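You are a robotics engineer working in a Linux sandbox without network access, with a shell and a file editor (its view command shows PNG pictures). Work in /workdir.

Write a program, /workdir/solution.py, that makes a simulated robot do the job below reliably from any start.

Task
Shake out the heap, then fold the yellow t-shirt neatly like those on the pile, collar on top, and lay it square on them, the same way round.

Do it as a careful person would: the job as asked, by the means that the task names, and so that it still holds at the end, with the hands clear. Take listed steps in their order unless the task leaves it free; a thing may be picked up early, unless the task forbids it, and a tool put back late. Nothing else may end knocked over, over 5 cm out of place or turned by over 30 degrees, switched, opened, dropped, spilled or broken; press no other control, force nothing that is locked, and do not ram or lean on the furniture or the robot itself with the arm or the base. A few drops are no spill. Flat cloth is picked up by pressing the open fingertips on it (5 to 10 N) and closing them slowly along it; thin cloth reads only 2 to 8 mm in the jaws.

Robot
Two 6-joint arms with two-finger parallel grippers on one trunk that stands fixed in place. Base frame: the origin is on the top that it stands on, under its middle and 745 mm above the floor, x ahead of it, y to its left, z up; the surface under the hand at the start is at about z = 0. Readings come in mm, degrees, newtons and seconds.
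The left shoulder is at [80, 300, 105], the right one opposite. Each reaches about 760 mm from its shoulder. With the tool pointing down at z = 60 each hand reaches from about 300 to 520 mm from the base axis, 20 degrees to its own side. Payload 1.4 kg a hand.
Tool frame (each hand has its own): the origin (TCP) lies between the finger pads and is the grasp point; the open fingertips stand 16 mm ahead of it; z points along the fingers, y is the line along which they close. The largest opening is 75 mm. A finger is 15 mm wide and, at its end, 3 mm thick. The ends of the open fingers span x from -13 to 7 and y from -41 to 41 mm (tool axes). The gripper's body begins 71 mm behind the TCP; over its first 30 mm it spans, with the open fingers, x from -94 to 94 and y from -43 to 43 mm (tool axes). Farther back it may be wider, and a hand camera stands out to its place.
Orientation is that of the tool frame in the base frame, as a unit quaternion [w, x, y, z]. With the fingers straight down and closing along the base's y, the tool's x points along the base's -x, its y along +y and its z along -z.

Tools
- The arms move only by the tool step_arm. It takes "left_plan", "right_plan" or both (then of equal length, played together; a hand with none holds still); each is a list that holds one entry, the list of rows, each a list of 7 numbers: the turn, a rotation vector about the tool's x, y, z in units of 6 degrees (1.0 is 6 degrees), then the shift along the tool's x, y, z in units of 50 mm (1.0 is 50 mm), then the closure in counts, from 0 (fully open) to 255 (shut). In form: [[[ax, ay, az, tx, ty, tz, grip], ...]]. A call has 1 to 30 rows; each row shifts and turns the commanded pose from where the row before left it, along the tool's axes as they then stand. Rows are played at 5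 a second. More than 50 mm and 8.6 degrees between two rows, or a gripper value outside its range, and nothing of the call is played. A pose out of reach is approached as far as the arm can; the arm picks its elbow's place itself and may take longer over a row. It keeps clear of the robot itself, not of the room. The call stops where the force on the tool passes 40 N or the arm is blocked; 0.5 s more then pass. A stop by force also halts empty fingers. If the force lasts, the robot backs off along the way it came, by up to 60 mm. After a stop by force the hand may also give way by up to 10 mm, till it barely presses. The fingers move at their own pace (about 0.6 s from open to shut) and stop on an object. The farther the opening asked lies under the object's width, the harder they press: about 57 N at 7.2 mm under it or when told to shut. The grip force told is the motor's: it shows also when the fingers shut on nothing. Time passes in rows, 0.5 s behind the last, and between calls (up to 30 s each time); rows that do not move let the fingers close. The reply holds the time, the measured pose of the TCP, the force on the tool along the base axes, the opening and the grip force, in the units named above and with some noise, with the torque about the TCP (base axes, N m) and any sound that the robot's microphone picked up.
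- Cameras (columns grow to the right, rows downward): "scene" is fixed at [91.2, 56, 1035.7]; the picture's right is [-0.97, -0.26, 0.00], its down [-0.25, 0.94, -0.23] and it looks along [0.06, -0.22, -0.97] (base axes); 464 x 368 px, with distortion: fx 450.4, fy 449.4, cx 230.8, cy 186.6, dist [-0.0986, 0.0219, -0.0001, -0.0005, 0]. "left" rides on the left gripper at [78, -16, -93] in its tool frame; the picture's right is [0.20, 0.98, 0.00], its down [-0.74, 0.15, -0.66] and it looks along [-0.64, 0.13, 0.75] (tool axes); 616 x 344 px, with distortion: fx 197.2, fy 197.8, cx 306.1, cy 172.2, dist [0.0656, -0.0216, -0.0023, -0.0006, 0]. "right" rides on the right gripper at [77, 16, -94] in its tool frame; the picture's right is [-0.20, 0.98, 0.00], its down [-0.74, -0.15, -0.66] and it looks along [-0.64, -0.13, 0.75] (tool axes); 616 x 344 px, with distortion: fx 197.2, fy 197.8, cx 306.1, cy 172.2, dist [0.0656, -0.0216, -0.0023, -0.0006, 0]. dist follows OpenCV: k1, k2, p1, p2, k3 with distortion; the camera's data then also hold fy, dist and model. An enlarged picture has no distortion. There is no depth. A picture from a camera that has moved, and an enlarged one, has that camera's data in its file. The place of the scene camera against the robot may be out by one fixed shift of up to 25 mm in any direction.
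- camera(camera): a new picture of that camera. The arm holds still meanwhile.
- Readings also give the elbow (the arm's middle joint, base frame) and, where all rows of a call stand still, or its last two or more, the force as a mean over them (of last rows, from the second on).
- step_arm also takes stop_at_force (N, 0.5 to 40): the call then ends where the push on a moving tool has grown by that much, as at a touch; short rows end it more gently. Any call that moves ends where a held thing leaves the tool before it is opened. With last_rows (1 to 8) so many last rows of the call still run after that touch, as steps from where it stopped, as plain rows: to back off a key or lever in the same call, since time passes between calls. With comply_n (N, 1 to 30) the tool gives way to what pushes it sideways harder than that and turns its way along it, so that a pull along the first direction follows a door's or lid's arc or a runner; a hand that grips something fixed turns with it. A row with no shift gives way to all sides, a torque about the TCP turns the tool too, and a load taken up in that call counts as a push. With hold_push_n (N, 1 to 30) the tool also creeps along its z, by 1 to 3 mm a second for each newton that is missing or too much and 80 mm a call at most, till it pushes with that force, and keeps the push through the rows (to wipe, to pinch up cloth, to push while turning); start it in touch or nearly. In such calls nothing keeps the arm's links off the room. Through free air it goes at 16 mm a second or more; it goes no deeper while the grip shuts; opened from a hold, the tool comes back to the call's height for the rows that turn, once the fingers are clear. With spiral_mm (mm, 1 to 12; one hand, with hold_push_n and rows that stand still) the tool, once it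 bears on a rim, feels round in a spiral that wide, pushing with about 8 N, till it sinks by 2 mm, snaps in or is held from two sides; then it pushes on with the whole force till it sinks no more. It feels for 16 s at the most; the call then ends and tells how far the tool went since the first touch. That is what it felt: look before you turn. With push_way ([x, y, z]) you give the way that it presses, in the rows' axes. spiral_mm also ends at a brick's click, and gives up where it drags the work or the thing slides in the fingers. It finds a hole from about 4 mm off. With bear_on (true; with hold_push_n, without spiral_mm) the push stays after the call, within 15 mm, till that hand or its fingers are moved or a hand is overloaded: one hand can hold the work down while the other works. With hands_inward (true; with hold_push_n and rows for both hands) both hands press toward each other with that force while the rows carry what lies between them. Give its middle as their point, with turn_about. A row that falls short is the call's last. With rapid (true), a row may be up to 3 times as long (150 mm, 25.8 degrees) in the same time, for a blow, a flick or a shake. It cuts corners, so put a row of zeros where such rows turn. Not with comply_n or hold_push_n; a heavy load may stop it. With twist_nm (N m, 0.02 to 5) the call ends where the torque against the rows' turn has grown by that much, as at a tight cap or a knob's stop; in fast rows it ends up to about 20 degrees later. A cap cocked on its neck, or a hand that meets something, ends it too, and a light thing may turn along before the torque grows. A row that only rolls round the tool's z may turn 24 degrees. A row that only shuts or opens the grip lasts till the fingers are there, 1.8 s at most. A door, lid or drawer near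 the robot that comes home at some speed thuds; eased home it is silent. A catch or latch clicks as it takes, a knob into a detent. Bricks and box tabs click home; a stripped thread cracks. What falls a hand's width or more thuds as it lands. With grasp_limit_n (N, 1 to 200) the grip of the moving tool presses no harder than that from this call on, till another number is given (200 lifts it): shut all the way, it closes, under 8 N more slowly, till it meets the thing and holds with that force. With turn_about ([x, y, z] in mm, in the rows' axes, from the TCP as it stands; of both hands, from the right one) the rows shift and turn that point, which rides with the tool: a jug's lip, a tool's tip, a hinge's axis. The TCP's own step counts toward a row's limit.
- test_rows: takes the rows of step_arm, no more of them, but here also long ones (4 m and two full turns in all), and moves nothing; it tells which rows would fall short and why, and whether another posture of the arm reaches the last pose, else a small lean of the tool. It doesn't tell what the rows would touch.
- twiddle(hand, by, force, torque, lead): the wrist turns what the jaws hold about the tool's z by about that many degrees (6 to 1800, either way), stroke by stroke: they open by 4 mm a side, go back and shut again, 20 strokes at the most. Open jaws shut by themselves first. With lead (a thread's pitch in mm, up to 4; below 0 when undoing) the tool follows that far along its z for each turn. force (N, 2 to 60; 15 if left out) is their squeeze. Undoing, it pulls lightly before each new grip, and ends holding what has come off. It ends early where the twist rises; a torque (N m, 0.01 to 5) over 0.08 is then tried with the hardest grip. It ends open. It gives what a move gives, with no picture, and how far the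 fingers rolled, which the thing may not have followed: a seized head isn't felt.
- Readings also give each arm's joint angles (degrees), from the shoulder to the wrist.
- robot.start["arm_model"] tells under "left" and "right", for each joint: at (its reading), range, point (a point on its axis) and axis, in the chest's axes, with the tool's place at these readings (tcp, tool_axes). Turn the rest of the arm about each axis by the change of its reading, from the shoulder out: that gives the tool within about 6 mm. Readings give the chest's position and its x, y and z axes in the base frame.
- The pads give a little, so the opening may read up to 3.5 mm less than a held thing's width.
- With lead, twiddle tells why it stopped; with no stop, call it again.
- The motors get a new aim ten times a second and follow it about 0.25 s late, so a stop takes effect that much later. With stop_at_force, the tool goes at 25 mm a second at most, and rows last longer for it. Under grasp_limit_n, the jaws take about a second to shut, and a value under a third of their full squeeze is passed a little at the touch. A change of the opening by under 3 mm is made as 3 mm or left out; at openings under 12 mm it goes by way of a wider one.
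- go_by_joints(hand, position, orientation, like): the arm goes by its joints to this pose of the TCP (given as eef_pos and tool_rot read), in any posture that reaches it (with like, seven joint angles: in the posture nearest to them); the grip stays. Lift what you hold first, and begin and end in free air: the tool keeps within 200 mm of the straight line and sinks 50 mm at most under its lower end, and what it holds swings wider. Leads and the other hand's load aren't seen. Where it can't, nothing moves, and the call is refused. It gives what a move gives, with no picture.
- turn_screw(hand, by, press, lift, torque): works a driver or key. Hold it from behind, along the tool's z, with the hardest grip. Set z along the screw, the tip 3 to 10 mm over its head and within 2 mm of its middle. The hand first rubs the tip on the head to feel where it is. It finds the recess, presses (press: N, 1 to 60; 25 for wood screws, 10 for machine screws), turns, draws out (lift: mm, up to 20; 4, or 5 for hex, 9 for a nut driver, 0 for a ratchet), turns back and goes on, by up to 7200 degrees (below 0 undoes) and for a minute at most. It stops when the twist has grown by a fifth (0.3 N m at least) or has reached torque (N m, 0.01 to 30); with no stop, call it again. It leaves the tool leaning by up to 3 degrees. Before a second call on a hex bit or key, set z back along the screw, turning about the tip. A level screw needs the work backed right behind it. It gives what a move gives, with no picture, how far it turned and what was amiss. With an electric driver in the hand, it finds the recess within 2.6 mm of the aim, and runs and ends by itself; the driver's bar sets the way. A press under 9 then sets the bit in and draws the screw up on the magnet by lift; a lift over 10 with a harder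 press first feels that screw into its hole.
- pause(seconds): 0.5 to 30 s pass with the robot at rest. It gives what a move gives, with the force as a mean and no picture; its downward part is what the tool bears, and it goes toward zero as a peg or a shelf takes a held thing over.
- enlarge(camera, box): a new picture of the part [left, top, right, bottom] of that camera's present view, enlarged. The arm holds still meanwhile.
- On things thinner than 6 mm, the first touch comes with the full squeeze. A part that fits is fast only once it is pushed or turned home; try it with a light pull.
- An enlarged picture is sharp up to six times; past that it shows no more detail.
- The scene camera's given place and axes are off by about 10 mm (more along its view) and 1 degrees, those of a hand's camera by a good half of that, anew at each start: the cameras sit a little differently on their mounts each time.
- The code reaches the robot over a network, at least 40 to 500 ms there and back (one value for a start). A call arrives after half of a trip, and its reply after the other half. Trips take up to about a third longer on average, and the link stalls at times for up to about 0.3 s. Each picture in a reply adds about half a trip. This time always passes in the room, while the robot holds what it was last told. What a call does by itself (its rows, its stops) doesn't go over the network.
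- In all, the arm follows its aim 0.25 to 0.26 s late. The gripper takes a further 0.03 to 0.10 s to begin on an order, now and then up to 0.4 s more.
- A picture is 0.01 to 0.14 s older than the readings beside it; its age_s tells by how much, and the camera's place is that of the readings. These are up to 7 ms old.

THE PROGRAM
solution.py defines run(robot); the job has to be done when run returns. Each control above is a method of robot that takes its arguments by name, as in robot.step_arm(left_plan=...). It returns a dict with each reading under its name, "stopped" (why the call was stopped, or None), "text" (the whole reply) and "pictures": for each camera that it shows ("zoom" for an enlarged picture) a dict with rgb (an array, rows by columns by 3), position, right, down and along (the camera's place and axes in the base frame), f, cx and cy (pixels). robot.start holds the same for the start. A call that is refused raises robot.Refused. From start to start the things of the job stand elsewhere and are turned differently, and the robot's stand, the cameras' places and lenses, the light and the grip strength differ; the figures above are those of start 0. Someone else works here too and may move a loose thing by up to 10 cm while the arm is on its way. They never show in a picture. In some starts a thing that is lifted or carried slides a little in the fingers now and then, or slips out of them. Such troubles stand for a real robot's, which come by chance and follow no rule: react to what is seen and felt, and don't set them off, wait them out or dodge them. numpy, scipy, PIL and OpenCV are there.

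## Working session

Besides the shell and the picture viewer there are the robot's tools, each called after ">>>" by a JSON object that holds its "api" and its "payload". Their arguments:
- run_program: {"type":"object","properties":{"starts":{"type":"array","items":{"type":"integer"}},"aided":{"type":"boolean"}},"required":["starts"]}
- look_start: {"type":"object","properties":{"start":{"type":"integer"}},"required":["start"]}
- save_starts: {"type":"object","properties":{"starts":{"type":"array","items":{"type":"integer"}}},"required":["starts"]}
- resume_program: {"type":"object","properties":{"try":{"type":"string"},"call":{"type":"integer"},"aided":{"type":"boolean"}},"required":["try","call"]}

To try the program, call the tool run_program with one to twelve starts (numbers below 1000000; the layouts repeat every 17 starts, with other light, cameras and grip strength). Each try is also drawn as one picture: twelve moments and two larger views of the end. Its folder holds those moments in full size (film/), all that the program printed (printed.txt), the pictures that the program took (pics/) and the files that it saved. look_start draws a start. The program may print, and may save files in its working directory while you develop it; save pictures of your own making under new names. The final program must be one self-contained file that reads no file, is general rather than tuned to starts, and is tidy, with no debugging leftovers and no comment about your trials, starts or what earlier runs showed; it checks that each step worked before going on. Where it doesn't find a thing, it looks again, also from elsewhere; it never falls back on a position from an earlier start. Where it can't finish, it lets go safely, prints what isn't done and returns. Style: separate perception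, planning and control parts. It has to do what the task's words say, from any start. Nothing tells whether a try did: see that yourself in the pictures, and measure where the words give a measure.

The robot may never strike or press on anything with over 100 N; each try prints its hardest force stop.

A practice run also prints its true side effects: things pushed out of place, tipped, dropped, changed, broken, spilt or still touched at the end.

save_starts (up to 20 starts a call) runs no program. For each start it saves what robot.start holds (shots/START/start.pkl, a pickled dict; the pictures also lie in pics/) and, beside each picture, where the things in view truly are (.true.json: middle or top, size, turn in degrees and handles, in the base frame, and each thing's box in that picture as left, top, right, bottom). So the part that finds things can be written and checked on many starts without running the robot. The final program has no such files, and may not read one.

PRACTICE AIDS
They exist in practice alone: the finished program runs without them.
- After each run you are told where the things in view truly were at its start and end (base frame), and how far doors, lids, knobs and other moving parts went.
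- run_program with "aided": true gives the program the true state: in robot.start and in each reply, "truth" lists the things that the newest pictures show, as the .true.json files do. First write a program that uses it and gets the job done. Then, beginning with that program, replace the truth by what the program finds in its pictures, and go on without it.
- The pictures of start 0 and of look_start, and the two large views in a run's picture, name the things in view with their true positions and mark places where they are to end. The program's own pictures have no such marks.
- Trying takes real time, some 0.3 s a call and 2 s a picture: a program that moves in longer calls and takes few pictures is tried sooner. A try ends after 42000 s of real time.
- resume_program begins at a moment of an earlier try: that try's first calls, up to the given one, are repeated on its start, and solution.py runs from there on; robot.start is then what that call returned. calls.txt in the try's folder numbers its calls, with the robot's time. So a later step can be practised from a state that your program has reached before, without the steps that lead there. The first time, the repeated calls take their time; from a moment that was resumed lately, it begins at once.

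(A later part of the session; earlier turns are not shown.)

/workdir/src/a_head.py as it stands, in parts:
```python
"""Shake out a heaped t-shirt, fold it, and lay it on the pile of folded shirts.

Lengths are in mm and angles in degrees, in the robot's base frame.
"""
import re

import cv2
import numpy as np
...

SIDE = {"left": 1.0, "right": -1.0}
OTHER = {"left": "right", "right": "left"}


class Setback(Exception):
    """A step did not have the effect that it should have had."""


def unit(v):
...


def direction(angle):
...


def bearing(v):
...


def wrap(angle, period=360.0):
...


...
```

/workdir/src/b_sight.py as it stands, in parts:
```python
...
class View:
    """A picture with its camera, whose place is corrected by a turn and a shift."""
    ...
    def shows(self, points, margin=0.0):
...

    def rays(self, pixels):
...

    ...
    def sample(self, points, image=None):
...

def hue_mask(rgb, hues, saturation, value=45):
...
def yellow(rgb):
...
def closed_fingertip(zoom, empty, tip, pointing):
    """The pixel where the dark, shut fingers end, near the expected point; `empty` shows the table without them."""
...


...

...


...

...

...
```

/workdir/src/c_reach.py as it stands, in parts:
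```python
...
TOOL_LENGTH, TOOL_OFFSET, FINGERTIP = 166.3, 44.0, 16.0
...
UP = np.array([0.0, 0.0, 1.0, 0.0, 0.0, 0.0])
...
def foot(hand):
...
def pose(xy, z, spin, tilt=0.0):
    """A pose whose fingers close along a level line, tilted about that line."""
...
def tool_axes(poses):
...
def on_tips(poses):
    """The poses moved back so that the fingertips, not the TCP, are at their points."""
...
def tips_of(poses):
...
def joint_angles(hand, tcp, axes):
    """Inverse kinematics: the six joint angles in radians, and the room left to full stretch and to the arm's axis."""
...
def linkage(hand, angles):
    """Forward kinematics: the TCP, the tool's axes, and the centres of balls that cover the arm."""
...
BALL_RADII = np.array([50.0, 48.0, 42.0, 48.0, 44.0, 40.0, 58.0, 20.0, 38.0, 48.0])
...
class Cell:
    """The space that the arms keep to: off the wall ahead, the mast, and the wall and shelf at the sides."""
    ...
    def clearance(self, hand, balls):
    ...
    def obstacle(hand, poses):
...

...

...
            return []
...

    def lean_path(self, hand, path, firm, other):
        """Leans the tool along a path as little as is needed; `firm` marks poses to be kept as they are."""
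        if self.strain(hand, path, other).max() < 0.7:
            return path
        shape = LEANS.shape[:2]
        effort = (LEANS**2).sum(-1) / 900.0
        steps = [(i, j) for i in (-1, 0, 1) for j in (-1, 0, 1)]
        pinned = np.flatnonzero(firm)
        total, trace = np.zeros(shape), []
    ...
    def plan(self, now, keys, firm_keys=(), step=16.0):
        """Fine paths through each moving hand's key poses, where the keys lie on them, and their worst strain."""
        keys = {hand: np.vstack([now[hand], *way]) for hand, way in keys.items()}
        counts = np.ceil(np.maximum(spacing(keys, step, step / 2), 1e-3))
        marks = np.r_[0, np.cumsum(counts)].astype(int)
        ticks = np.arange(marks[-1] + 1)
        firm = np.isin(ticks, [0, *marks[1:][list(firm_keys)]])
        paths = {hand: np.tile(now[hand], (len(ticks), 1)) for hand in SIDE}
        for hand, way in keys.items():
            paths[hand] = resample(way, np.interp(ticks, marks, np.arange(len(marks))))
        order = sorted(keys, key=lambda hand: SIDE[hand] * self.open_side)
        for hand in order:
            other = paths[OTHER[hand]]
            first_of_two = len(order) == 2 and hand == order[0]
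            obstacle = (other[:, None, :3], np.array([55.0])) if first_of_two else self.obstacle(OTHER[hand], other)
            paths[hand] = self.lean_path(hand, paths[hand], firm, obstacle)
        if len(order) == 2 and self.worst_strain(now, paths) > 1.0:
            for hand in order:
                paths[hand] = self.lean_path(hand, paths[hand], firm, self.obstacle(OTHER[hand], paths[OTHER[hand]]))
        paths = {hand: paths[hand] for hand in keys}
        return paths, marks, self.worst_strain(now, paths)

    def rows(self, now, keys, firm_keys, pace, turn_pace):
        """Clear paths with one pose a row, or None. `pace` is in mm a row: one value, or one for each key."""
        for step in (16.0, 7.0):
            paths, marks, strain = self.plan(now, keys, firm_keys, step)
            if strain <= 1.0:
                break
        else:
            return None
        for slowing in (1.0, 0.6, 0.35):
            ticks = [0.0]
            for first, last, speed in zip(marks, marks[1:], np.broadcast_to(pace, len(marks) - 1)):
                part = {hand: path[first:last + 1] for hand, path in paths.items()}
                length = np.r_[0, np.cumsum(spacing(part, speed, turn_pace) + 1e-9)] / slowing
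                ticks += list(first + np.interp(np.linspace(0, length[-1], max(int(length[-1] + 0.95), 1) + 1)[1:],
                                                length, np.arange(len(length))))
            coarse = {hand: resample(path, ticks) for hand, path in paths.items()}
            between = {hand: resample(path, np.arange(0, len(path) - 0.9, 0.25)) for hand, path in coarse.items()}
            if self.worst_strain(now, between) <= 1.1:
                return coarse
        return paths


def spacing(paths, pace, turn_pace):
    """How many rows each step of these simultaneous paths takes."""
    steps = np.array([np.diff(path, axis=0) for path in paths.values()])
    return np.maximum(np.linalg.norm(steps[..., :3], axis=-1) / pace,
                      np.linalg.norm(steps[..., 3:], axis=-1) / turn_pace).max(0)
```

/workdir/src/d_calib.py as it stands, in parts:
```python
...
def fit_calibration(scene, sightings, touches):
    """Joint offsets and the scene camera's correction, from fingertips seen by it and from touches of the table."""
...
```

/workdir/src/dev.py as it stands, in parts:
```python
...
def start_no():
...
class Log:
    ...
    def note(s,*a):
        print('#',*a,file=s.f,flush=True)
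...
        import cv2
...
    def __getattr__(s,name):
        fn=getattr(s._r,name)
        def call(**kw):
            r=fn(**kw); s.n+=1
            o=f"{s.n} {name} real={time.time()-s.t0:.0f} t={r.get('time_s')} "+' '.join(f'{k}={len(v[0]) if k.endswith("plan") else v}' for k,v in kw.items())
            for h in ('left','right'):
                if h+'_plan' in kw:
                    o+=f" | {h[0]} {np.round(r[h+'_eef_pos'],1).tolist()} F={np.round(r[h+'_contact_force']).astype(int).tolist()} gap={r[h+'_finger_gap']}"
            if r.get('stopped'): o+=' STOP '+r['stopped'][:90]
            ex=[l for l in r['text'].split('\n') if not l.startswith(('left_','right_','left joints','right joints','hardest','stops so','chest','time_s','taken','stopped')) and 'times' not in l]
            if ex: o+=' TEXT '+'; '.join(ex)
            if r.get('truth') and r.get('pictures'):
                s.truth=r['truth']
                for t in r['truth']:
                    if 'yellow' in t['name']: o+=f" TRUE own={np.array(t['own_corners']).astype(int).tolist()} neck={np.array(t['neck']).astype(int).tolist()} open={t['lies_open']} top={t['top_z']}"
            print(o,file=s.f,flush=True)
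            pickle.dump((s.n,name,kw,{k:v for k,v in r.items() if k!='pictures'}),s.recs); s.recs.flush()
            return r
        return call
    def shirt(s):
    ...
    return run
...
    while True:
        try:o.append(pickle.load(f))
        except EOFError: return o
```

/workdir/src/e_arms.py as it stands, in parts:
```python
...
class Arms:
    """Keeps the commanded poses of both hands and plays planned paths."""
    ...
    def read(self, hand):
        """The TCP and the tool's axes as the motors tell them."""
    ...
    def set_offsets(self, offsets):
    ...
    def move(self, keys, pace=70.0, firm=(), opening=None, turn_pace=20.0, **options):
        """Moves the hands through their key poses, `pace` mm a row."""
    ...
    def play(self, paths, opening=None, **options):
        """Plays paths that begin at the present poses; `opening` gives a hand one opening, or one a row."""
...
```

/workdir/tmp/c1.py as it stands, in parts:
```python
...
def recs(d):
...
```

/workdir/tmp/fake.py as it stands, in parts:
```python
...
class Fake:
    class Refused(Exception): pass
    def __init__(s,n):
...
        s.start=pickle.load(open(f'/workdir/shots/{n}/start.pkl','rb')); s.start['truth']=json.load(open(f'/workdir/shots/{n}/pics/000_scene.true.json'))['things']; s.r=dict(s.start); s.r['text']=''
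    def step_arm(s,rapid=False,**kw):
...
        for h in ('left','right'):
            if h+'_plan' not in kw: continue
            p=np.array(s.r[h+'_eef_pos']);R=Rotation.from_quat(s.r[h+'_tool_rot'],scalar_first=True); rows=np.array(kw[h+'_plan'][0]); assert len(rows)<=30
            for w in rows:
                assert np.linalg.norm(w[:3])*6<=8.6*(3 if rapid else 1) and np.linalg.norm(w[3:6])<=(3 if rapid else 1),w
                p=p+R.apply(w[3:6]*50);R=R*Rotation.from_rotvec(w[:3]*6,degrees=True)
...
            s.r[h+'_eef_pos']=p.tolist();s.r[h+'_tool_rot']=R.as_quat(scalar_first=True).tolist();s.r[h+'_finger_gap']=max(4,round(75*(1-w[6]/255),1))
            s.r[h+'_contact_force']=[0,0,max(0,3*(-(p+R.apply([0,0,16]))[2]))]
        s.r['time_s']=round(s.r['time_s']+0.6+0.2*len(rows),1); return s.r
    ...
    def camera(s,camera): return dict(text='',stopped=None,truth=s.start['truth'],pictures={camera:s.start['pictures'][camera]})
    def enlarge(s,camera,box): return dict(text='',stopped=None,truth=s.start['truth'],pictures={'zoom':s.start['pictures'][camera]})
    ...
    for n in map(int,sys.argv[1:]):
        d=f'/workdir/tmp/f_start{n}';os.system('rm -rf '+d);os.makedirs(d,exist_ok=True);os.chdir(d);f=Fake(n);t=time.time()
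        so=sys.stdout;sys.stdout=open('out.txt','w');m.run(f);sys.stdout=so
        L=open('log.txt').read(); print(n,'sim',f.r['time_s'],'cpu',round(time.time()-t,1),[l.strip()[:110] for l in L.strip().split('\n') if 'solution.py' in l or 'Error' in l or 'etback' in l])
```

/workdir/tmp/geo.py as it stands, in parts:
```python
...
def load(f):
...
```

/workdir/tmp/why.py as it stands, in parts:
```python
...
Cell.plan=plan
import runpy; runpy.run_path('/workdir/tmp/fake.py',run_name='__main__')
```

```bash
cd /workdir; cat >> src/b_sight.py <<'E'


MAP_ORIGIN, MAP_SHAPE = np.array([-20.0, -480.0]), (720, 960)


def map_points(z):
    x, y = np.indices(MAP_SHAPE, dtype=np.float32) + MAP_ORIGIN[:, None, None].astype(np.float32)
    return np.stack([x, y, np.full_like(x, z)], -1)


def lookup(image, points):
    """The values of a map of the table at these points."""
    cells = np.clip(np.round(np.asarray(points)[..., :2] - MAP_ORIGIN), 0, np.subtract(MAP_SHAPE, 1)).astype(int)
    return image[cells[..., 0], cells[..., 1]]


def disk(radius):
    return cv2.getStructuringElement(cv2.MORPH_ELLIPSE, (2 * radius + 1, 2 * radius + 1))


def largest_patch(mask):
    labels, count = ndimage.label(mask)
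    return labels == np.bincount(labels.ravel())[1:].argmax() + 1 if count else np.zeros(mask.shape, bool)


def depth_within(mask):
    return cv2.distanceTransform(mask.astype(np.uint8), cv2.DIST_L2, 5)


class TableMap:
    """The table from above, one cell a mm, put together from views; later views cover earlier ones."""

    def __init__(self, views, z=4.0):
        points = map_points(z)
        self.rgb, self.seen = np.zeros(MAP_SHAPE + (3,), np.uint8), np.zeros(MAP_SHAPE, bool)
        for view in views:
            rows, columns = np.nonzero(view.shows(points[::12, ::12], -12))
            if len(rows):
                part = np.s_[12 * rows.min():12 * rows.max() + 12, 12 * columns.min():12 * columns.max() + 12]
                shown = view.shows(points[part], 1)
                self.rgb[part][shown], self.seen[part][shown] = view.sample(points[part])[shown], True


class Cloth:
    """The yellow shirt as it lies on the map: its outline, its print and the tips that stick out of it."""

    def __init__(self, table):
        self.rgb, self.seen = table.rgb, table.seen
        smooth = cv2.GaussianBlur(table.rgb, (0, 0), 1.0)
        fabric = cv2.morphologyEx((yellow(smooth) & self.seen).astype(np.uint8), cv2.MORPH_OPEN, disk(2))
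        self.print = hue_mask(smooth, (205, 335), 0.36, 60) & (depth_within(1 - fabric) < 45)
        self.print = cv2.morphologyEx(self.print.astype(np.uint8), cv2.MORPH_OPEN, disk(2)) > 0
        self.mask = largest_patch(cv2.morphologyEx(fabric | self.print, cv2.MORPH_CLOSE, disk(2)))
        if self.mask.sum() < 3000:
            raise Setback("the yellow shirt is not in view")
        contour = max(cv2.findContours(self.mask.astype(np.uint8), cv2.RETR_EXTERNAL, cv2.CHAIN_APPROX_NONE)[0], key=len)
        self.mask = cv2.fillPoly(np.zeros(MAP_SHAPE, np.uint8), [contour]) > 0
        self.print &= self.mask
        self.outline = contour[:, 0, ::-1] + MAP_ORIGIN
        self.cut_off = lookup(depth_within(self.seen), self.outline) < 4
        self.area = float(self.mask.sum())
        self.centre = np.array(ndimage.center_of_mass(self.mask)) + MAP_ORIGIN
        self.inside = depth_within(self.mask) - depth_within(~self.mask)

    def tips(self, radius=32):
        """Corners of the outline as (point, outward direction, share of their surroundings that is cloth)."""
        around = np.argwhere(disk(radius))[::3] - radius
        covered = lookup(self.mask, self.outline[:, None] + around)
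        share = ndimage.gaussian_filter1d(covered.mean(1), 2, mode="wrap")
        hidden = ndimage.maximum_filter1d(self.cut_off, radius, mode="wrap")
        sharpest = np.flatnonzero((share == ndimage.minimum_filter1d(share, 45, mode="wrap")) & (share < 0.44) & ~hidden)
        return [(self.outline[k], -unit(around[covered[k]].mean(0)), share[k]) for k in sorted(sharpest, key=share.item)]
E
python - <<'E'
s=open('/workdir/src/c_reach.py').read()
s=s.replace('''    def lean_path(''','''    def choices(self, hand, tip, spin, slack, either_way=True, lean=(0.0, 0.0), rise=70.0):
        """Poses with the fingertips at a point and level with each other, and their costs, cheapest first."""
        heading = bearing(tip[:2] - foot(hand))
        spins = [heading + wrap(spin + half - heading) for half in (0, 180)] if either_way else [spin]
        grid = np.array([(base + miss, tilt, miss) for base in spins for miss in np.linspace(-slack, slack, 9)
                         for tilt in range(-48, 57, 8)])
        poses = on_tips(np.c_[np.tile(tip, (len(grid), 1)), grid[:, 0], (grid[:, 1] * direction(grid[:, 0])).T])
        strain = self.strain(hand, poses)
        cost = (4 * strain**2 + 1.5 * np.minimum(self.strain(hand, poses + rise * UP), 1) + (grid[:, 2] / 25)**2
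                + ((poses[:, 4:] - lean)**2).sum(1) / 40**2 + ((grid[:, 0] - heading) / 110)**2)
        order = [k for k in np.argsort(cost) if strain[k] < 0.85 and abs(grid[k, 0] - heading) < 160]
        return poses[order], cost[order]

    def matches(self, choices, now):
        """Ways to pick one pose for each hand with the arms clear of each other, as (cost, poses), cheapest first."""
        both = {hand: choices.get(hand, (now[hand][None], np.zeros(1))) for hand in SIDE}
        (lefts, left_cost), (rights, right_cost) = both["left"], both["right"]
        if not len(lefts) or not len(rights):
            return []
        a, b = self.obstacle("left", lefts)[0], self.obstacle("right", rights)[0]
        gap = np.array([(np.linalg.norm(one[:, None, None] - b, axis=-1) - BALL_RADII[:, None, None] - BALL_RADII).min((0, 2))
                        for one in a])
        cost = np.where(gap > 7, left_cost[:, None] + right_cost + np.maximum(1 - gap / 25, 0), np.inf)
        best = zip(*np.unravel_index(np.argsort(cost, axis=None)[:40], cost.shape))
        return [(cost[i, j], {hand: both[hand][0][k] for hand, k in (("left", i), ("right", j)) if hand in choices})
                for i, j in best if np.isfinite(cost[i, j])]

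    def lean_path(''',1)
open('/workdir/src/c_reach.py','w').write(s)
E
cat > src/f_station.py <<'E'
from d_calib import *
from e_arms import *
# =============================================================================
# Control: looking, calibrating, pinching and letting go
# =============================================================================

SPOTS = ((290, 280, None), (300, 250, -90), (450, 240, 0), (440, 220, None), (430, 110, 80), (480, -40, -40),
         (320, -130, 30), (240, 50, -20))


def park_pose(hand):
    return pose([450.0, 310.0 * SIDE[hand]], 120.0, 0.0, 68.0)


def showing_pose(cell, hand, tip, lean_bearing, camera, other):
    """A pose that shows the fingertips to the camera past the gripper's body, or None."""
    heading = bearing(tip[:2] - foot(hand))
    grid = np.array([(heading + spin, heading + way, size) for spin in range(-90, 91, 30) for way in range(-120, 121, 20)
                     for size in range(30, 81, 8)])
    poses = on_tips(np.c_[np.tile(tip, (len(grid), 1)), grid[:, 0], (grid[:, 2] * direction(grid[:, 1])).T])
    sight = np.einsum("nij,i->nj", tool_axes(poses), unit(camera - tip))
    clear = np.degrees(np.arccos(-sight[:, 2])) > np.where(sight[:, 0] < -0.2, 62, 50)
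    lowest = (cell.obstacle(hand, poses)[0][:, 3:8, 2] - BALL_RADII[3:8]).min(1)
    fine = clear & (lowest > tip[2] + 25) & (cell.strain(hand, poses, other) < 0.5)
    fine &= cell.strain(hand, poses - 45 * UP, other) < 0.5
    cost = grid[:, 2] / 20 + abs(grid[:, 1] - heading - lean_bearing) / 50 + abs(grid[:, 0] - heading) / 120
    return poses[fine][cost[fine].argmin()] if fine.any() else None


class Station:
    """The robot's senses and its basic moves."""

    def __init__(self, robot):
        self.robot = robot
        self.arms = Arms(robot)
        self.cell = self.arms.cell
        self.correction = (np.eye(3), np.zeros(3))

    def scene(self):
        return View(self.robot.camera(camera="scene")["pictures"]["scene"], *self.correction)

    def zoom(self, scene, middle, scale):
        half = scene.size / scale / 2
        middle = np.clip(middle, half, scene.size - half)
        box = [int(round(v)) for v in (*(middle - half), *(middle + half))]
        return View(self.robot.enlarge(camera="scene", box=box)["pictures"]["zoom"], *self.correction)

    def look(self, scale=3.2):
        """The shirt as it lies, from the scene picture and enlarged tiles of it."""
        scene = self.scene()
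        pixels = scene.pixels(np.pad(Cloth(TableMap([scene])).outline, ((0, 0), (0, 1))))
        low, high = np.maximum(pixels.min(0) - 6, 0), np.minimum(pixels.max(0) + 6, scene.size)
        counts = np.ceil((high - low) / (scene.size / scale - 3)).astype(int)
        tiles = [self.zoom(scene, low + (high - low) * (np.array(tile) + 0.5) / counts, scale) for tile in np.ndindex(*counts)]
        return Cloth(TableMap([scene, *tiles]))

    def travel(self, targets, height=150.0, opening=None):
        """Brings empty hands to new poses over the top of what lies on the table."""
        def raised(p):
            return p + max(height - p[2], 0.0) * UP
        self.arms.move({hand: [raised(self.arms.now[hand]), raised(p), p] for hand, p in targets.items()},
                       pace=85.0, firm=[2], opening=opening)

    def park(self, hands=tuple(SIDE)):
        away = {hand: park_pose(hand) for hand in hands if abs(self.arms.now[hand] - park_pose(hand)).max() > 25}
        if away:
            self.travel(away)

    def touch_table(self, hand):
        """Lowers the shut fingers until they meet the table; gives the tool as the motors tell it there."""
        above = self.arms.now[hand]
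        self.arms.move({hand: [above - (tips_of(above)[2] + 16) * UP]}, pace=5.0, firm=[0], stop_at_force=6)
        tcp, axes = self.arms.read(hand)
        felt = self.arms.reading["stopped"] and tcp[2] + FINGERTIP * axes[2, 2] < 30
        return (tcp, axes) if felt else None

    def calibrate(self):
        """Shows the fingertips to the scene camera and touches the table with them, clear of the shirt."""
        self.park()
        scene = self.scene()
        cloth = Cloth(TableMap([scene]))
        sightings, touches = [], []
        for hand, side in SIDE.items():
            other = self.cell.obstacle(OTHER[hand], self.arms.now[OTHER[hand]])
            for x, y, way in SPOTS:
                spot = np.array([x, y * side])
                bare = lookup(cloth.inside, spot) < -85
                tip = np.array([*spot, 36.0 if bare else 150.0])
                if way is None:
                    target = on_tips(pose(spot, tip[2], bearing(spot - foot(hand)), 6.0)) if bare else None
                else:
                    target = showing_pose(self.cell, hand, tip, way * side, scene.position, other)
                if target is None:
                    continue
                balls = self.cell.obstacle(hand, target)[0]
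                if bare and ((balls[:, 2] - BALL_RADII < 100) & (lookup(cloth.inside, balls) + BALL_RADII > -30)).any():
                    bare, tip[2], target = False, tip[2] + 110, target + 110 * UP
                try:
                    self.travel({hand: target}, opening={hand: 0.0})
                    if way is not None and scene.shows(tip, 4):
                        tcp, axes = self.arms.read(hand)
                        zoom = self.zoom(scene, scene.pixels(tip), 4.5)
                        pixel = closed_fingertip(zoom, scene, tcp + FINGERTIP * axes[:, 2], axes[:, 2])
                        self.robot.keep('tip', hand, zoom, (tcp, axes), pixel)  # DEV
                        if pixel is not None:
                            sightings.append((hand, (tcp, axes), zoom.rays(pixel)[0]))
                    tool = self.touch_table(hand) if bare else None
                    if tool is not None:
                        touches.append((hand, tool))
                except Setback:
                    self.robot.note('calib setback', hand, x, y)  # DEV
                    continue
            self.park([hand])
        offsets, self.correction, misses = fit_calibration(scene, sightings, touches)
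        self.robot.keep('calib', scene, sightings, touches)  # DEV
        self.robot.note('calib', len(sightings), len(touches), np.degrees(offsets['left']), np.degrees(offsets['right']), misses)  # DEV
        self.arms.set_offsets(offsets)
E
python - <<'E'
s=open('/workdir/src/dev.py').read()
s=s.replace('''    def __getattr__''','''    def keep(s,*a):
        with open('keep.pkl','ab') as f: pickle.dump((s.n,)+a,f)
    def show(s,name,rgb,marks=(),lines=()):
        import cv2
        im=np.ascontiguousarray(rgb[::-1,::-1,::-1]); cv2.imwrite(f'map_{s.n:03d}_{name}.png',im)
        with open('maps.pkl','ab') as f: pickle.dump((f'map_{s.n:03d}_{name}.png',marks,lines,s.truth),f)
    def __getattr__''')
s=s.replace("o+=' STOP '+r['stopped']","o+=' STOP '+r['stopped'][:90]")
s+='''def stream(f):
    f=open(f,'rb'); o=[]
    while True:
        try:o.append(pickle.load(f))
        except EOFError: return o
'''
open('/workdir/src/dev.py','w').write(s)
s=open('/workdir/tmp/fake.py').read()
s=s.replace("s.r=dict(s.r); s.r['pictures']={}","s.r=dict(s.r); s.r['pictures']={}; s.r['stopped']=None")
s=s.replace("            s.r[h+'_eef_pos']=p.tolist()","            if 'stop_at_force' in kw and (p+R.apply([0,0,16]))[2]<0: p[2]-=(p+R.apply([0,0,16]))[2]-1; s.r['stopped']='stopped in row 3'\n            s.r[h+'_eef_pos']=p.tolist()")
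s=s.replace("def __init__(s,n):\n","def __init__(s,n):\n        n=n if os.path.exists(f'/workdir/shots/{n}') else n%17\n").replace("{n%17}/","{n}/")
s=s.replace("os.makedirs(d,exist_ok=True)","os.system('rm -rf '+d);os.makedirs(d,exist_ok=True)").replace("'Setback:' in l","'etback' in l")
open('/workdir/tmp/fake.py','w').write(s)
E
cat > solution.py <<'E'
import sys; sys.path.insert(0,'/workdir/src')
from f_station import *
from dev import *
@guarded
def run(robot):
    s=start_no(); S=Station(robot); S.cell.open_side=1 if s%17 in (3,4,6,7,9,10,14,16) else -1
    S.calibrate(); c=S.look(); robot.show('heap',c.rgb,[t[0] for t in c.tips()],[c.outline]); robot.keep('state',S.cell.offsets,S.correction)
    for h in SIDE:
        for p,a,_ in c.tips()[:3]:
            m=S.cell.matches({h:S.cell.choices(h,np.array([*(p+25*a),95.]),bearing(a),40)},S.arms.now)
            if m:
                S.travel(m[0][1],opening={h:60}); robot.keep('hand',h,S.arms.read(h),robot.camera(camera=h)['pictures'][h])
        S.park()
E
python tmp/fake.py 10 0 5 20 31; grep '^#' tmp/f_start10/log.txt | cut -c1-200
```

```text
10 sim 2.0 cpu 0.3 ['File "/workdir/solution.py", line 7, in run']
0 sim 2.0 cpu 0.2 ['File "/workdir/solution.py", line 7, in run']
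5 sim 2.6 cpu 0.2 ['File "/workdir/solution.py", line 7, in run']
20 sim 2.0 cpu 0.2 ['File "/workdir/solution.py", line 7, in run']
31 sim 2.0 cpu 0.2 ['File "/workdir/solution.py", line 7, in run']
# Traceback (most recent call last):
```

```bash
cd /workdir; tail -8 tmp/f_start10/log.txt | cut -c1-200
```

```text
    self.mask = cv2.fillPoly(np.zeros(MAP_SHAPE, np.uint8), [contour]) > 0
                ~~~~~~~~~~~~^^^^^^^^^^^^^^^^^^^^^^^^^^^^^^^^^^^^^^^^^^
cv2.error: OpenCV(4.12.0) :-1: error: (-5:Bad argument) in function 'fillPoly'
> Overload resolution failed:
>  - fillPoly() missing required argument 'color' (pos 3)
>  - fillPoly() missing required argument 'color' (pos 3)
```

```bash
cd /workdir; sed -i 's/np.uint8), \[contour\]) > 0/np.uint8), [contour], 1) > 0/' src/b_sight.py; python tmp/fake.py 10 0 5 20 31 7 9 12; grep '^#' tmp/f_start10/log.txt | cut -c1-200; tail -3 tmp/f_start10/log.txt | cut -c1-200
```

```text
10 sim 56.6 cpu 2.1 ['# calib setback left 300 250', '# calib setback left 450 240', '# calib setback right 290 280', '# calib setback right 300 250', '# calib setback right 430 110']
0 sim 70.4 cpu 2.5 ['# calib setback left 290 280', '# calib setback left 300 250']
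5 sim 45.2 cpu 2.2 ['# calib setback left 290 280', '# calib setback left 430 110', 'File "/workdir/solution.py", line 12, in run', 'raise Setback(f"no clear path for the {\' and \'.join(keys)} hand")', 'a_head.Setback: no clear path for the left hand']
20 sim 56.0 cpu 2.2 ['# calib setback left 300 250', '# calib setback right 290 280', '# calib setback right 300 250', '# calib setback right 430 110']
31 sim 63.4 cpu 2.3 ['# calib setback left 300 250', '# calib setback left 450 240', '# calib setback left 430 110', '# calib setback right 290 280', '# calib setback right 300 250']
7 sim 57.0 cpu 2.1 ['# calib setback right 290 280', '# calib setback right 300 250']
9 sim 71.6 cpu 2.6 ['# calib setback right 290 280', '# calib setback right 300 250', '# calib setback right 430 110']
12 sim 46.6 cpu 2.6 ['# calib setback left 290 280', '# calib setback left 300 250', 'File "/workdir/solution.py", line 12, in run', 'raise Setback(f"no clear path for the {\' and \'.join(keys)} hand")', 'a_head.Setback: no clear path for the left hand']
# calib setback left 300 250
# calib setback left 450 240
# calib setback right 290 280
# calib setback right 300 250
# calib setback right 430 110
# calib 0 4 [ 0.  -0.   0.2 -0.2 -0.  -0. ] [-0.3  0.1  0.  -0.2  0.7  0.2] [ 0.  -0.  -0.   0.1]
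36 camera real=2 t=None camera=right TEXT  TRUE own=[[170, 49, 2], [199, -38, 2], [230, -65, 1], [188, 114, 1]] neck=[333, 12, 2] open=0.2 top=73.0
37 step_arm real=2 t=55.4 right_plan=24 rapid=True | r [446.5, -294.7, 150.1] F=[0, 0, 0] gap=60.0 TEXT 
38 step_arm real=2 t=56.6 right_plan=3 | r [449.8, -310.1, 120.1] F=[0, 0, 0] gap=60.0 TEXT 
```

```bash
cd /workdir; cat > tmp/why.py <<'E'
import sys; sys.path.insert(0,'/workdir/src'); sys.path.insert(0,'/workdir/tmp')
from c_reach import *
np.set_printoptions(precision=0,suppress=True,linewidth=200)
old=Cell.rows
def explain(self,now,keys,firm):
    paths,marks,st=self.plan(now,keys,firm)
    for h,p in paths.items():
        ob=self.obstacle(OTHER[h],paths.get(OTHER[h],now[OTHER[h]])); s=self.strain(h,p,ob); k=s.argmax()
        if s[k]<=1: continue
        q,room=joint_angles(h,p[k,:3],tool_axes(p[k])); b=linkage(h,q)[2]
        print(h,'k',k,marks,'strain',round(s[k],1),'alone',round(float(self.strain(h,p[k])),1),p[k].round(),'q',np.degrees(q).round(),'room',round(room),'clear',round(float(self.clearance(h,b))),'zmax',b[:,2].max().round(),'from',now[h].round(),'to',keys[h][-1].round(),file=sys.stderr)
def rows(self,now,keys,firm,*a):
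    r=old(self,now,keys,firm,*a)
    if r is None: explain(self,now,keys,firm)
    return r
Cell.rows=rows
if __name__=='__main__':
    import runpy; runpy.run_path('/workdir/tmp/fake.py',run_name='__main__')
E
python tmp/why.py 10 5 12 | cut -c1-50
```

```text
10 sim 56.6 cpu 2.2 ['# calib setback left 300 250
5 sim 45.2 cpu 2.3 ['# calib setback left 290 280'
12 sim 46.6 cpu 2.7 ['# calib setback left 290 280left k 4 [0 4] strain 1.1 alone 1.1 [290. 256.  -5.  48.  39. -24.] q [ 19. -16. 165.  -3. -34. -40.] room 24 clear -1 zmax 359.0 from [290. 256.  47.  48.  39. -24.] to [290. 256.  -5.  48.  39. -24.]
left k 4 [0 4] strain 1.1 alone 1.1 [450. 252.  -5.  -9.   1. -46.] q [  9.  47.  79.  62. -45.  21.] room 39 clear -1 zmax 302.0 from [450. 252.  47.  -9.   1. -46.] to [450. 252.  -5.  -9.   1. -46.]
right k 19 [ 0  2 13 20] strain 1.6 alone 1.6 [ 288. -280.   66.    5.   13.    6.] q [  1. -10. 127.  51.   6.  -3.] room 41 clear -6 zmax 394.0 from [ 450. -310.  120.    0.   68.    0.] to [ 288. -280.   52.    5.    6.    1.]
right k 15 [ 0  2 14 21] strain 2.5 alone 2.5 [ 304. -259.  136.   12.   22.   41.] q [-16. -11. 120.  59.  45. -23.] room 41 clear -15 zmax 403.0 from [ 450. -310.  120.    0.   68.    0.] to [ 304. -259.   49.   12.  -14.   35.]
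right k 4 [0 4] strain 1.1 alone 1.1 [ 422. -118.   -5.  -33.   31.   34.] q [ 12.  18. 132. -11.  24.  54.] room 63 clear -1 zmax 356.0 from [ 422. -118.   47.  -33.   31.   34.] to [ 422. -118.   -5.  -33.   31.   34.]
left k 19 [ 0  2 13 20] strain 1.6 alone 1.6 [288. 280.  66.  -5.  13.  -6.] q [ -1. -10. 127.  51.  -6.   3.] room 41 clear -6 zmax 394.0 from [450. 310. 120.   0.  68.   0.] to [288. 280.  52.  -5.   6.  -1.]
left k 4 [0 4] strain 1.1 alone 1.1 [433. 121.  -5. -27. -14. -44.] q [-10.  51.  71.  65. -46.  20.] room 29 clear -1 zmax 292.0 from [433. 121.  47. -27. -14. -44.] to [433. 121.  -5. -27. -14. -44.]
left k 24 [ 0  2 29 32] strain 2.2 alone 2.2 [ 126.  190.  150. -165.   40.  -14.] q [-130.  -30.  137.   91.   39.   29.] room 11 clear -11 zmax 375.0 from [450. 310. 119.  -0.  68.  -1.] to [  52.  163.  110. -203.   22.   -9.]
left k 19 [ 0  2 13 20] strain 1.6 alone 1.6 [288. 280.  66.  -5.  13.  -6.] q [ -1. -10. 127.  51.  -6.   3.] room 41 clear -6 zmax 394.0 from [450. 310. 120.   0.  68.   0.] to [288. 280.  52.  -5.   6.  -1.]
left k 15 [ 0  2 14 21] strain 2.5 alone 2.5 [304. 259. 136. -12.  22. -41.] q [ 16. -11. 120.  59. -45.  23.] room 41 clear -15 zmax 403.0 from [450. 310. 120.   0.  68.   0.] to [304. 259.  49. -12. -14. -35.]
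left k 28 [ 0  2 29 32] strain 3.5 alone 3.5 [ 83. 131. 150. -63. -22.  -4.] q [-62.  -9. 111.  85. -21.   2.] room 38 clear -25 zmax 413.0 from [450. 310. 119.  -0.  68.  -1.] to [ 69. 124. 110. -66.  -7.  15.]
```

```bash
cd /workdir; python - <<'E'
s=open('/workdir/src/f_station.py').read()
a=s.index('    def travel('); b=s.index('    def park(')
s=s[:a]+'''    def travel(self, targets, height=130.0, opening=None):
        """Brings empty hands to new poses over the top of what lies on the table."""
        legs = self.cell.route(self.arms.now, targets, height)
        if legs is None:
            raise Setback(f"no clear path for the {' and '.join(targets)} hand")
        for paths in legs:
            self.arms.play(paths, opening)

'''+s[b:]
s=s.replace('''        self.arms.move({hand: [above - (tips_of(above)[2] + 16) * UP]}, pace=5.0, firm=[0], stop_at_force=6)
''','''        self.arms.play({hand: above - np.linspace(0, tips_of(above)[2] + 16, 12)[:, None] * UP}, stop_at_force=6)
''').replace("(290, 280, None), (300, 250, -90), (450, 240, 0), (440, 220, None)","(350, 260, None), (370, 250, -90), (460, 240, 0), (470, 180, None)")
open('/workdir/src/f_station.py','w').write(s)
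s=open('/workdir/src/c_reach.py').read()
s=s.replace('''        return paths


def spacing''','''        return paths

    def hop(self, now, targets, height, detour):
        keys = {}
        for hand, target in targets.items():
            first, last = (p + max(height - p[2], 0.0) * UP for p in (now[hand], target))
            middle = (first + last) / 2
            middle[:2] += detour * ([420.0, 130.0 * SIDE[hand]] - middle[:2])
            keys[hand] = [first, middle, last, target]
        fresh = [k for k in range(4) if k == 3 or (detour or k != 1) and any(
            abs(way[k] - (way[3] if k else now[hand])).max() > 1 for hand, way in keys.items())]
        return self.rows(now, {hand: [way[k] for k in fresh] for hand, way in keys.items()}, [-1], 85.0, 20.0)

    def route(self, now, targets, height):
        """Legs that bring empty hands to their targets, together or one after the other, or None."""
        for level, detour in ((height, 0.0), (0.7 * height, 0.0), (height, 1.0), (0.7 * height, 0.7)):
            paths = self.hop(now, targets, level, detour)
            if paths is not None:
                return [paths]
        for hand in targets if len(targets) == 2 else ():
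            first = self.route(now, {hand: targets[hand]}, height)
            second = first and self.route({**now, hand: targets[hand]}, {OTHER[hand]: targets[OTHER[hand]]}, height)
            if second:
                return first + second
        return None


def spacing''')
open('/workdir/src/c_reach.py','w').write(s)
E
sed -i 's/S.travel(m\[0\]\[1\],opening={h:60}); robot.keep(\(.*\))$/try: S.travel(m[0][1],opening={h:60}); robot.keep(\1)\n                except Setback: pass/' solution.py
python tmp/fake.py 10 0 5 20 31 7 9 12 | cut -c1-250
```

```text
10 sim 65.0 cpu 2.6 ['# calib setback right 350 260']
0 sim 67.4 cpu 2.6 ['# calib setback left 350 260']
5 sim 70.2 cpu 2.9 ['# calib setback left 350 260']
20 sim 64.2 cpu 2.5 ['# calib setback right 350 260']
31 sim 69.2 cpu 2.8 ['# calib setback right 350 260']
7 sim 44.2 cpu 1.9 ['# calib setback right 350 260']
9 sim 71.8 cpu 2.8 ['# calib setback right 350 260']
12 sim 68.2 cpu 3.3 ['# calib setback left 350 260']
```

```bash
cd /workdir; sed -i 's/(350, 260, None)/(385, 250, None)/' src/f_station.py; python tmp/fake.py 10 0 | cut -c1-250
```

```text
10 sim 69.2 cpu 2.1 []
0 sim 72.2 cpu 2.1 []
```

>>> {"api": "run_program", "payload": {"starts": [10,0,7,20,13,31], "aided": true}}

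```text
start 10: the program ran to its end; ended at 77 s after 46 calls; force stops 0; side effects: none; picture: runs/010_start10/film.png
truly, at the start (base frame, mm): yellow t-shirt middle [233.0, 32.0, 28.0], its own corners (two of the hem, then the upper outer ends) [[170.0, 49.0, 2.0], [199.0, -38.0, 2.0], [230.0, -65.0, 1.0], [188.0, 114.0, 1.0]], the middle of its top edge [333.0, 12.0, 2.0], 20% lying open; folded pink t-shirt middle [96.0, 604.0, 39.0], turned -92.0 degrees; folded green t-shirt middle [106.0, 605.0, 18.0], turned -94.0 degrees; shirt board middle [101.0, 608.0, 4.0], turned -93.0 degrees
truly, at the end (base frame, mm): yellow t-shirt middle [233.0, 32.0, 28.0], its own corners (two of the hem, then the upper outer ends) [[170.0, 49.0, 2.0], [199.0, -38.0, 2.0], [230.0, -65.0, 1.0], [188.0, 114.0, 1.0]], the middle of its top edge [333.0, 12.0, 2.0], 20% lying open

start 0: the program ran to its end; ended at 93 s after 49 calls; force stops 0; side effects: none; picture: runs/010_start0/film.png
truly, at the start (base frame, mm): yellow t-shirt middle [237.0, -42.0, 28.0], its own corners (two of the hem, then the upper outer ends) [[299.0, -62.0, 2.0], [273.0, 26.0, 2.0], [243.0, 54.0, 1.0], [279.0, -126.0, 1.0]], the middle of its top edge [137.0, -19.0, 2.0], 21% lying open; folded pink t-shirt middle [345.0, -627.0, 39.0], turned 105.0 degrees; folded green t-shirt middle [335.0, -640.0, 18.0], turned 102.0 degrees; shirt board middle [341.0, -633.0, 4.0], turned 103.0 degrees
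truly, at the end (base frame, mm): yellow t-shirt middle [237.0, -42.0, 28.0], its own corners (two of the hem, then the upper outer ends) [[299.0, -62.0, 2.0], [273.0, 26.0, 2.0], [243.0, 54.0, 1.0], [279.0, -126.0, 1.0]], the middle of its top edge [137.0, -19.0, 2.0], 21% lying open; folded pink t-shirt middle [345.0, -627.0, 39.0], turned 105.0 degrees; folded green t-shirt middle [335.0, -640.0, 18.0], turned 102.0 degrees; shirt board middle [341.0, -633.0, 4.0], turned 103.0 degrees

start 7: the program ran to its end; ended at 56 s after 38 calls; force stops 0; side effects: none; picture: runs/010_start7/film.png
truly, at the start (base frame, mm): yellow t-shirt middle [325.0, 90.0, 28.0], its own corners (two of the hem, then the upper outer ends) [[260.0, 91.0, 2.0], [309.0, 14.0, 2.0], [346.0, -5.0, 1.0], [262.0, 158.0, 1.0]], the middle of its top edge [427.0, 94.0, 2.0], 21% lying open; folded pink t-shirt middle [172.0, 663.0, 39.0], turned -69.0 degrees; folded green t-shirt middle [181.0, 672.0, 18.0], turned -72.0 degrees; shirt board middle [175.0, 670.0, 4.0], turned -70.0 degrees
truly, at the end (base frame, mm): yellow t-shirt middle [325.0, 90.0, 28.0], its own corners (two of the hem, then the upper outer ends) [[260.0, 91.0, 2.0], [309.0, 14.0, 2.0], [346.0, -5.0, 1.0], [262.0, 158.0, 1.0]], the middle of its top edge [427.0, 94.0, 2.0], 21% lying open

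start 20: the program ran to its end; ended at 74 s after 47 calls; force stops 0; side effects: none; picture: runs/010_start20/film.png
truly, at the start (base frame, mm): yellow t-shirt middle [270.0, 39.0, 28.0], its own corners (two of the hem, then the upper outer ends) [[205.0, 37.0, 2.0], [259.0, -38.0, 2.0], [296.0, -54.0, 1.0], [203.0, 104.0, 1.0]], the middle of its top edge [372.0, 50.0, 2.0], 20% lying open; folded pink t-shirt middle [94.0, 536.0, 39.0], turned -92.0 degrees; folded green t-shirt middle [104.0, 537.0, 18.0], turned -95.0 degrees; shirt board middle [100.0, 540.0, 4.0], turned -93.0 degrees
truly, at the end (base frame, mm): yellow t-shirt middle [270.0, 39.0, 28.0], its own corners (two of the hem, then the upper outer ends) [[205.0, 37.0, 2.0], [259.0, -38.0, 2.0], [296.0, -54.0, 1.0], [203.0, 104.0, 1.0]], the middle of its top edge [372.0, 50.0, 2.0], 20% lying open; folded pink t-shirt middle [94.0, 536.0, 39.0], turned -92.0 degrees; folded green t-shirt middle [104.0, 537.0, 18.0], turned -95.0 degrees; shirt board middle [100.0, 540.0, 4.0], turned -93.0 degrees

start 13: the program ran to its end; ended at 90 s after 43 calls; force stops 0; side effects: none; picture: runs/010_start13/film.png
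truly, at the start (base frame, mm): yellow t-shirt middle [180.0, -20.0, 28.0], its own corners (two of the hem, then the upper outer ends) [[241.0, -44.0, 2.0], [222.0, 46.0, 2.0], [194.0, 76.0, 1.0], [216.0, -106.0, 1.0]], the middle of its top edge [83.0, 10.0, 2.0], 20% lying open; folded pink t-shirt middle [403.0, -598.0, 39.0], turned 60.0 degrees; folded green t-shirt middle [395.0, -601.0, 18.0], turned 58.0 degrees; shirt board middle [396.0, -599.0, 4.0], turned 59.0 degrees
truly, at the end (base frame, mm): yellow t-shirt middle [180.0, -20.0, 28.0], its own corners (two of the hem, then the upper outer ends) [[241.0, -44.0, 2.0], [222.0, 46.0, 2.0], [194.0, 76.0, 1.0], [216.0, -106.0, 1.0]], the middle of its top edge [83.0, 10.0, 2.0], 20% lying open; folded pink t-shirt middle [403.0, -598.0, 39.0], turned 60.0 degrees; folded green t-shirt middle [395.0, -601.0, 18.0], turned 58.0 degrees; shirt board middle [396.0, -599.0, 4.0], turned 59.0 degrees

start 31: the program ran to its end; ended at 98 s after 50 calls; force stops 0; side effects: none; picture: runs/010_start31/film.png
truly, at the start (base frame, mm): yellow t-shirt middle [235.0, 43.0, 28.0], its own corners (two of the hem, then the upper outer ends) [[171.0, 58.0, 2.0], [203.0, -28.0, 2.0], [235.0, -54.0, 1.0], [187.0, 123.0, 1.0]], the middle of its top edge [336.0, 26.0, 2.0], 20% lying open; folded pink t-shirt middle [68.0, 576.0, 39.0], turned -90.0 degrees; folded green t-shirt middle [78.0, 579.0, 18.0], turned -93.0 degrees
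truly, at the end (base frame, mm): yellow t-shirt middle [235.0, 43.0, 28.0], its own corners (two of the hem, then the upper outer ends) [[171.0, 58.0, 2.0], [203.0, -28.0, 2.0], [235.0, -54.0, 1.0], [187.0, 123.0, 1.0]], the middle of its top edge [336.0, 26.0, 2.0], 20% lying open
```

```bash
cd /workdir; grep -h -A2 '^#' runs/010_*/log.txt | grep -v '^[0-9-]' | cut -c1-260; grep -h 'reach\|leant' runs/010_*/log.txt | cut -c1-300
cat > tmp/c6.py <<'E'
import sys,glob; sys.path.insert(0,'/workdir/src')
from f_station import *
from dev import stream
rows=[]
for d in sorted(glob.glob(f'/workdir/runs/{sys.argv[1]}_*')):
    ims=[]
    for e in stream(d+'/keep.pkl'):
        if e[1]=='tip':
            _,_,h,z,(t,a),px=e; im=z.rgb[:,:,::-1].copy(); u=z.pixels(t+16*a[:,2]); cv2.circle(im,tuple(int(v) for v in u),5,(255,0,0),-1)
            if px is not None: cv2.circle(im,tuple(int(v) for v in px),9,(0,0,255),3)
            ims.append(cv2.resize(im,(154,123),interpolation=cv2.INTER_AREA))
    rows.append(np.hstack(ims+[ims[0]*0]*(12-len(ims))))
cv2.imwrite('/workdir/tmp/a.png',np.vstack(rows))
E
python tmp/c6.py 010
```

```text
# calib 0 9 [-0.1  0.2 -0.3  0.3  0.2  0.1] [ 0.1  0.5 -0.7  0.4 -0.3 -0.1] [-0.2  0.3 -0.7  0.2  0.3 -0.2  0.  -0.   0.1]
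# calib 0 9 [ 1.8  0.8 -0.7  1.7 -3.9 -1.4] [ 0.2  0.4 -0.5 -0.2 -0.4  0.1] [ 0.2 -0.6  0.3 -0.  -0.2 -0.   0.2  0.2 -0.2]
# calib 0 9 [-0.9  0.6 -0.4  2.1  2.3 -0.2] [ 1.2  0.3 -0.5 -0.4 -2.7 -1. ] [ 0.2 -0.4 -0.4 -0.3  1.  -0.5  0.5 -0.3  0.3]
# calib 0 9 [-0.5 -0.1 -0.  -1.5  1.   0.7] [ 0.2  0.4 -0.6  0.1 -0.5 -0.3] [-0.2  0.2 -0.1  0.1  0.1 -0.2 -0.2 -0.1  0.4]
# calib 2 10 [-0.7 -0.  -0.  -0.7  0.2  0.4] [ 0.2  0.1 -0.2 -0.6  0.5 -0. ] [-0.2  0.1 -0.   0.1 -0.   0.1 -0.3  0.3 -0.2  0.2 -0.  -0.2  0.2 -0.7  0.2  0.4]
# calib 1 4 [-0.6  1.  -0.4 -0.4  1.   0.2] [-0.2  0.5 -0.7  0.4  0.4  0.1] [-0.1 -0.2 -0.1  0.1 -0.2 -0.   0.1]
# Traceback (most recent call last):
  File "/workdir/src/dev.py", line 43, in run
    try: fn(r)
33 step_arm real=96 t=47.5 right_plan=14 rapid=True | r [345.4, -138.8, 117.4] F=[0, -1, 2] gap=59.6 STOP stopped in row 10 (right hand): the arm was blocked (forearm on something outside); the co TEXT the right forearm leant on something, up to 79 N
38 step_arm real=130 t=56.3 right_plan=24 rapid=True | r [231.8, 2.7, 117.8] F=[-1, 0, -2] gap=59.6 STOP stopped in row 16 (right hand): the arm was blocked (forearm on something outside); the co TEXT the right forearm leant on something, up to 41 N
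```

View /workdir/tmp/a.png

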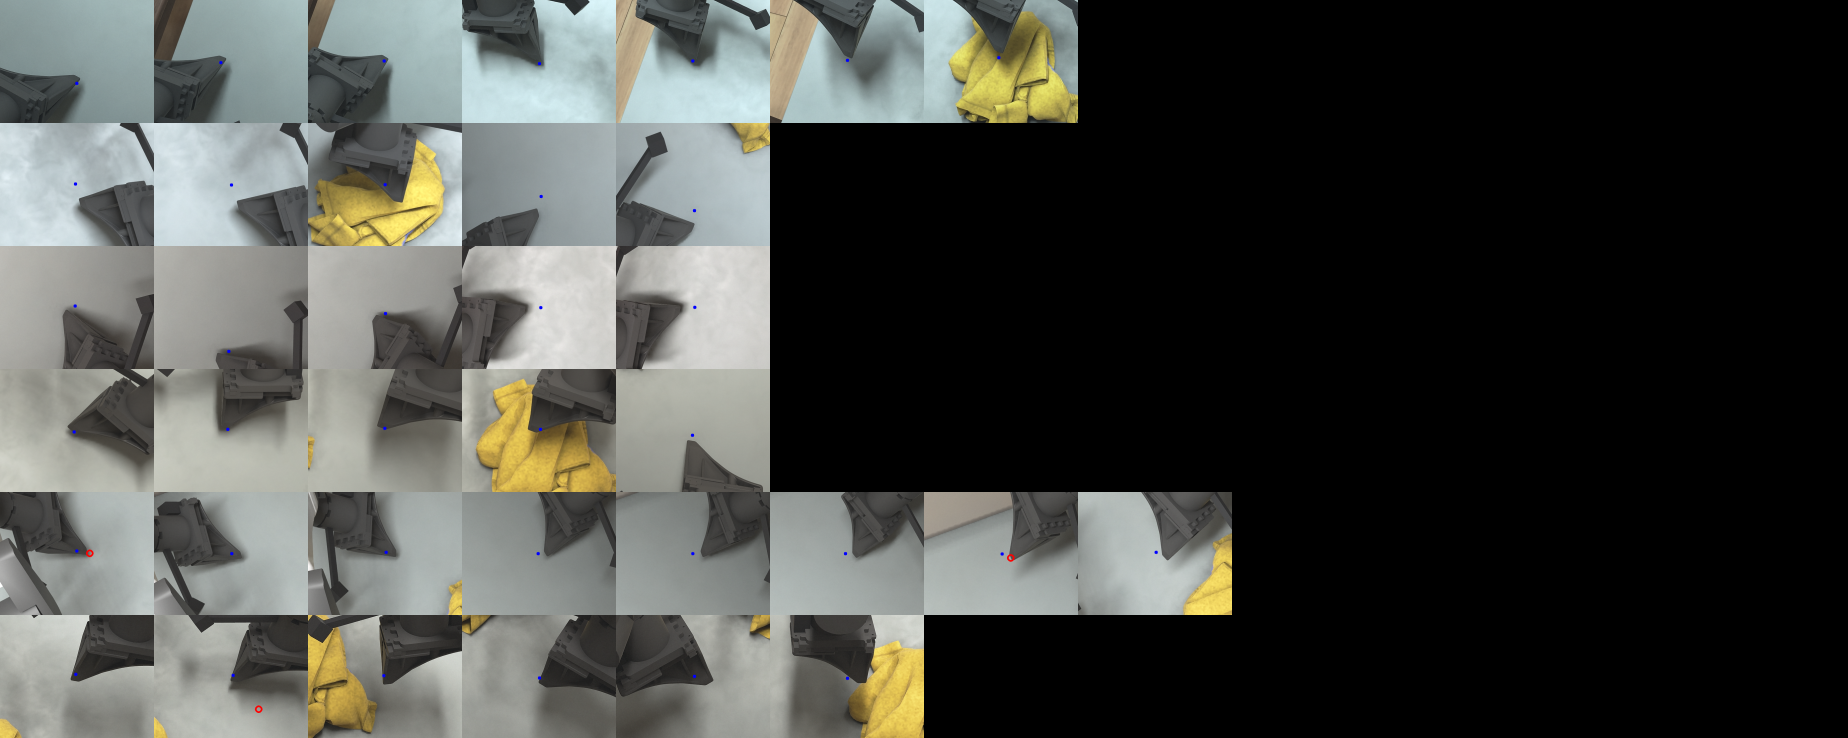

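```bash
cd /workdir; cat > tmp/c7.py <<'E'
import sys,glob; sys.path.insert(0,'/workdir/src')
from f_station import *
from dev import stream
for d in sorted(glob.glob('/workdir/runs/0*')):
    try: R=stream(d+'/recs.pkl')
    except Exception: continue
    for n,name,kw,r in R:
        if r.get('stopped') and 'blocked' in r['stopped']:
            h='right' if 'right hand' in r['stopped'] else 'left'
            q=joint_angles(h,np.array(r[h+'_eef_pos']),Rotation.from_quat(r[h+'_tool_rot'],scalar_first=True).as_matrix())[0]
            print(d[-12:],n,r['stopped'][:90],r[h+'_joint angles'],'\n   ',linkage(h,q)[2][:6].round().astype(int).tolist())
E
python tmp/c7.py; python tmp/mont.py 005_start7 '*left*,*right*' 4 450
```

```text
s/006_start7 10 stopped in row 3 (right hand): the arm was blocked; the commanded pose is now the measured [1.8, 16.7, 0.0, 96.2, 20.1, 95.9, -0.3] 
    [[156, -297, 358], [229, -295, 392], [308, -292, 359], [405, -289, 318], [503, -286, 315], [459, -288, 268]]
s/006_start7 17 stopped in row 3 (right hand): the arm was blocked; the commanded pose is now the measured [0.1, 10.3, 0.0, 105.9, 12.7, 87.0, -4.9] 
    [[127, -300, 365], [202, -300, 395], [279, -300, 357], [374, -299, 310], [472, -299, 314], [431, -299, 264]]
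s/006_start8 10 stopped in row 3 (left hand): the arm was blocked (forearm on something outside); the comm [1.9, 17.2, 0.0, 94.0, 23.5, 95.8, -0.3] 
    [[158, 297, 357], [230, 295, 394], [310, 292, 363], [408, 289, 325], [506, 286, 319], [461, 287, 273]]
s/006_start8 17 stopped in row 2 (left hand): the arm was blocked; the commanded pose is now the measured  [1.4, 15.1, 0.0, 98.4, 20.4, 93.0, -2.0] 
    [[149, 298, 360], [222, 296, 393], [301, 294, 359], [397, 291, 317], [495, 289, 313], [450, 290, 266]]
s/010_start7 33 stopped in row 10 (right hand): the arm was blocked (forearm on something outside); the co [53.1, 9.0, 0.0, 110.2, 48.2, 143.9, 6.3] 
    [[97, -251, 366], [143, -190, 392], [188, -130, 350], [243, -56, 299], [291, 7, 240], [253, -43, 226]]
s/010_start7 38 stopped in row 16 (right hand): the arm was blocked (forearm on something outside); the co [71.8, 9.7, 0.0, 98.1, 60.2, 126.4, 57.9] 
    [[80, -239, 365], [102, -172, 406], [127, -95, 380], [159, 0, 348], [183, 75, 289], [163, 15, 275]]
```

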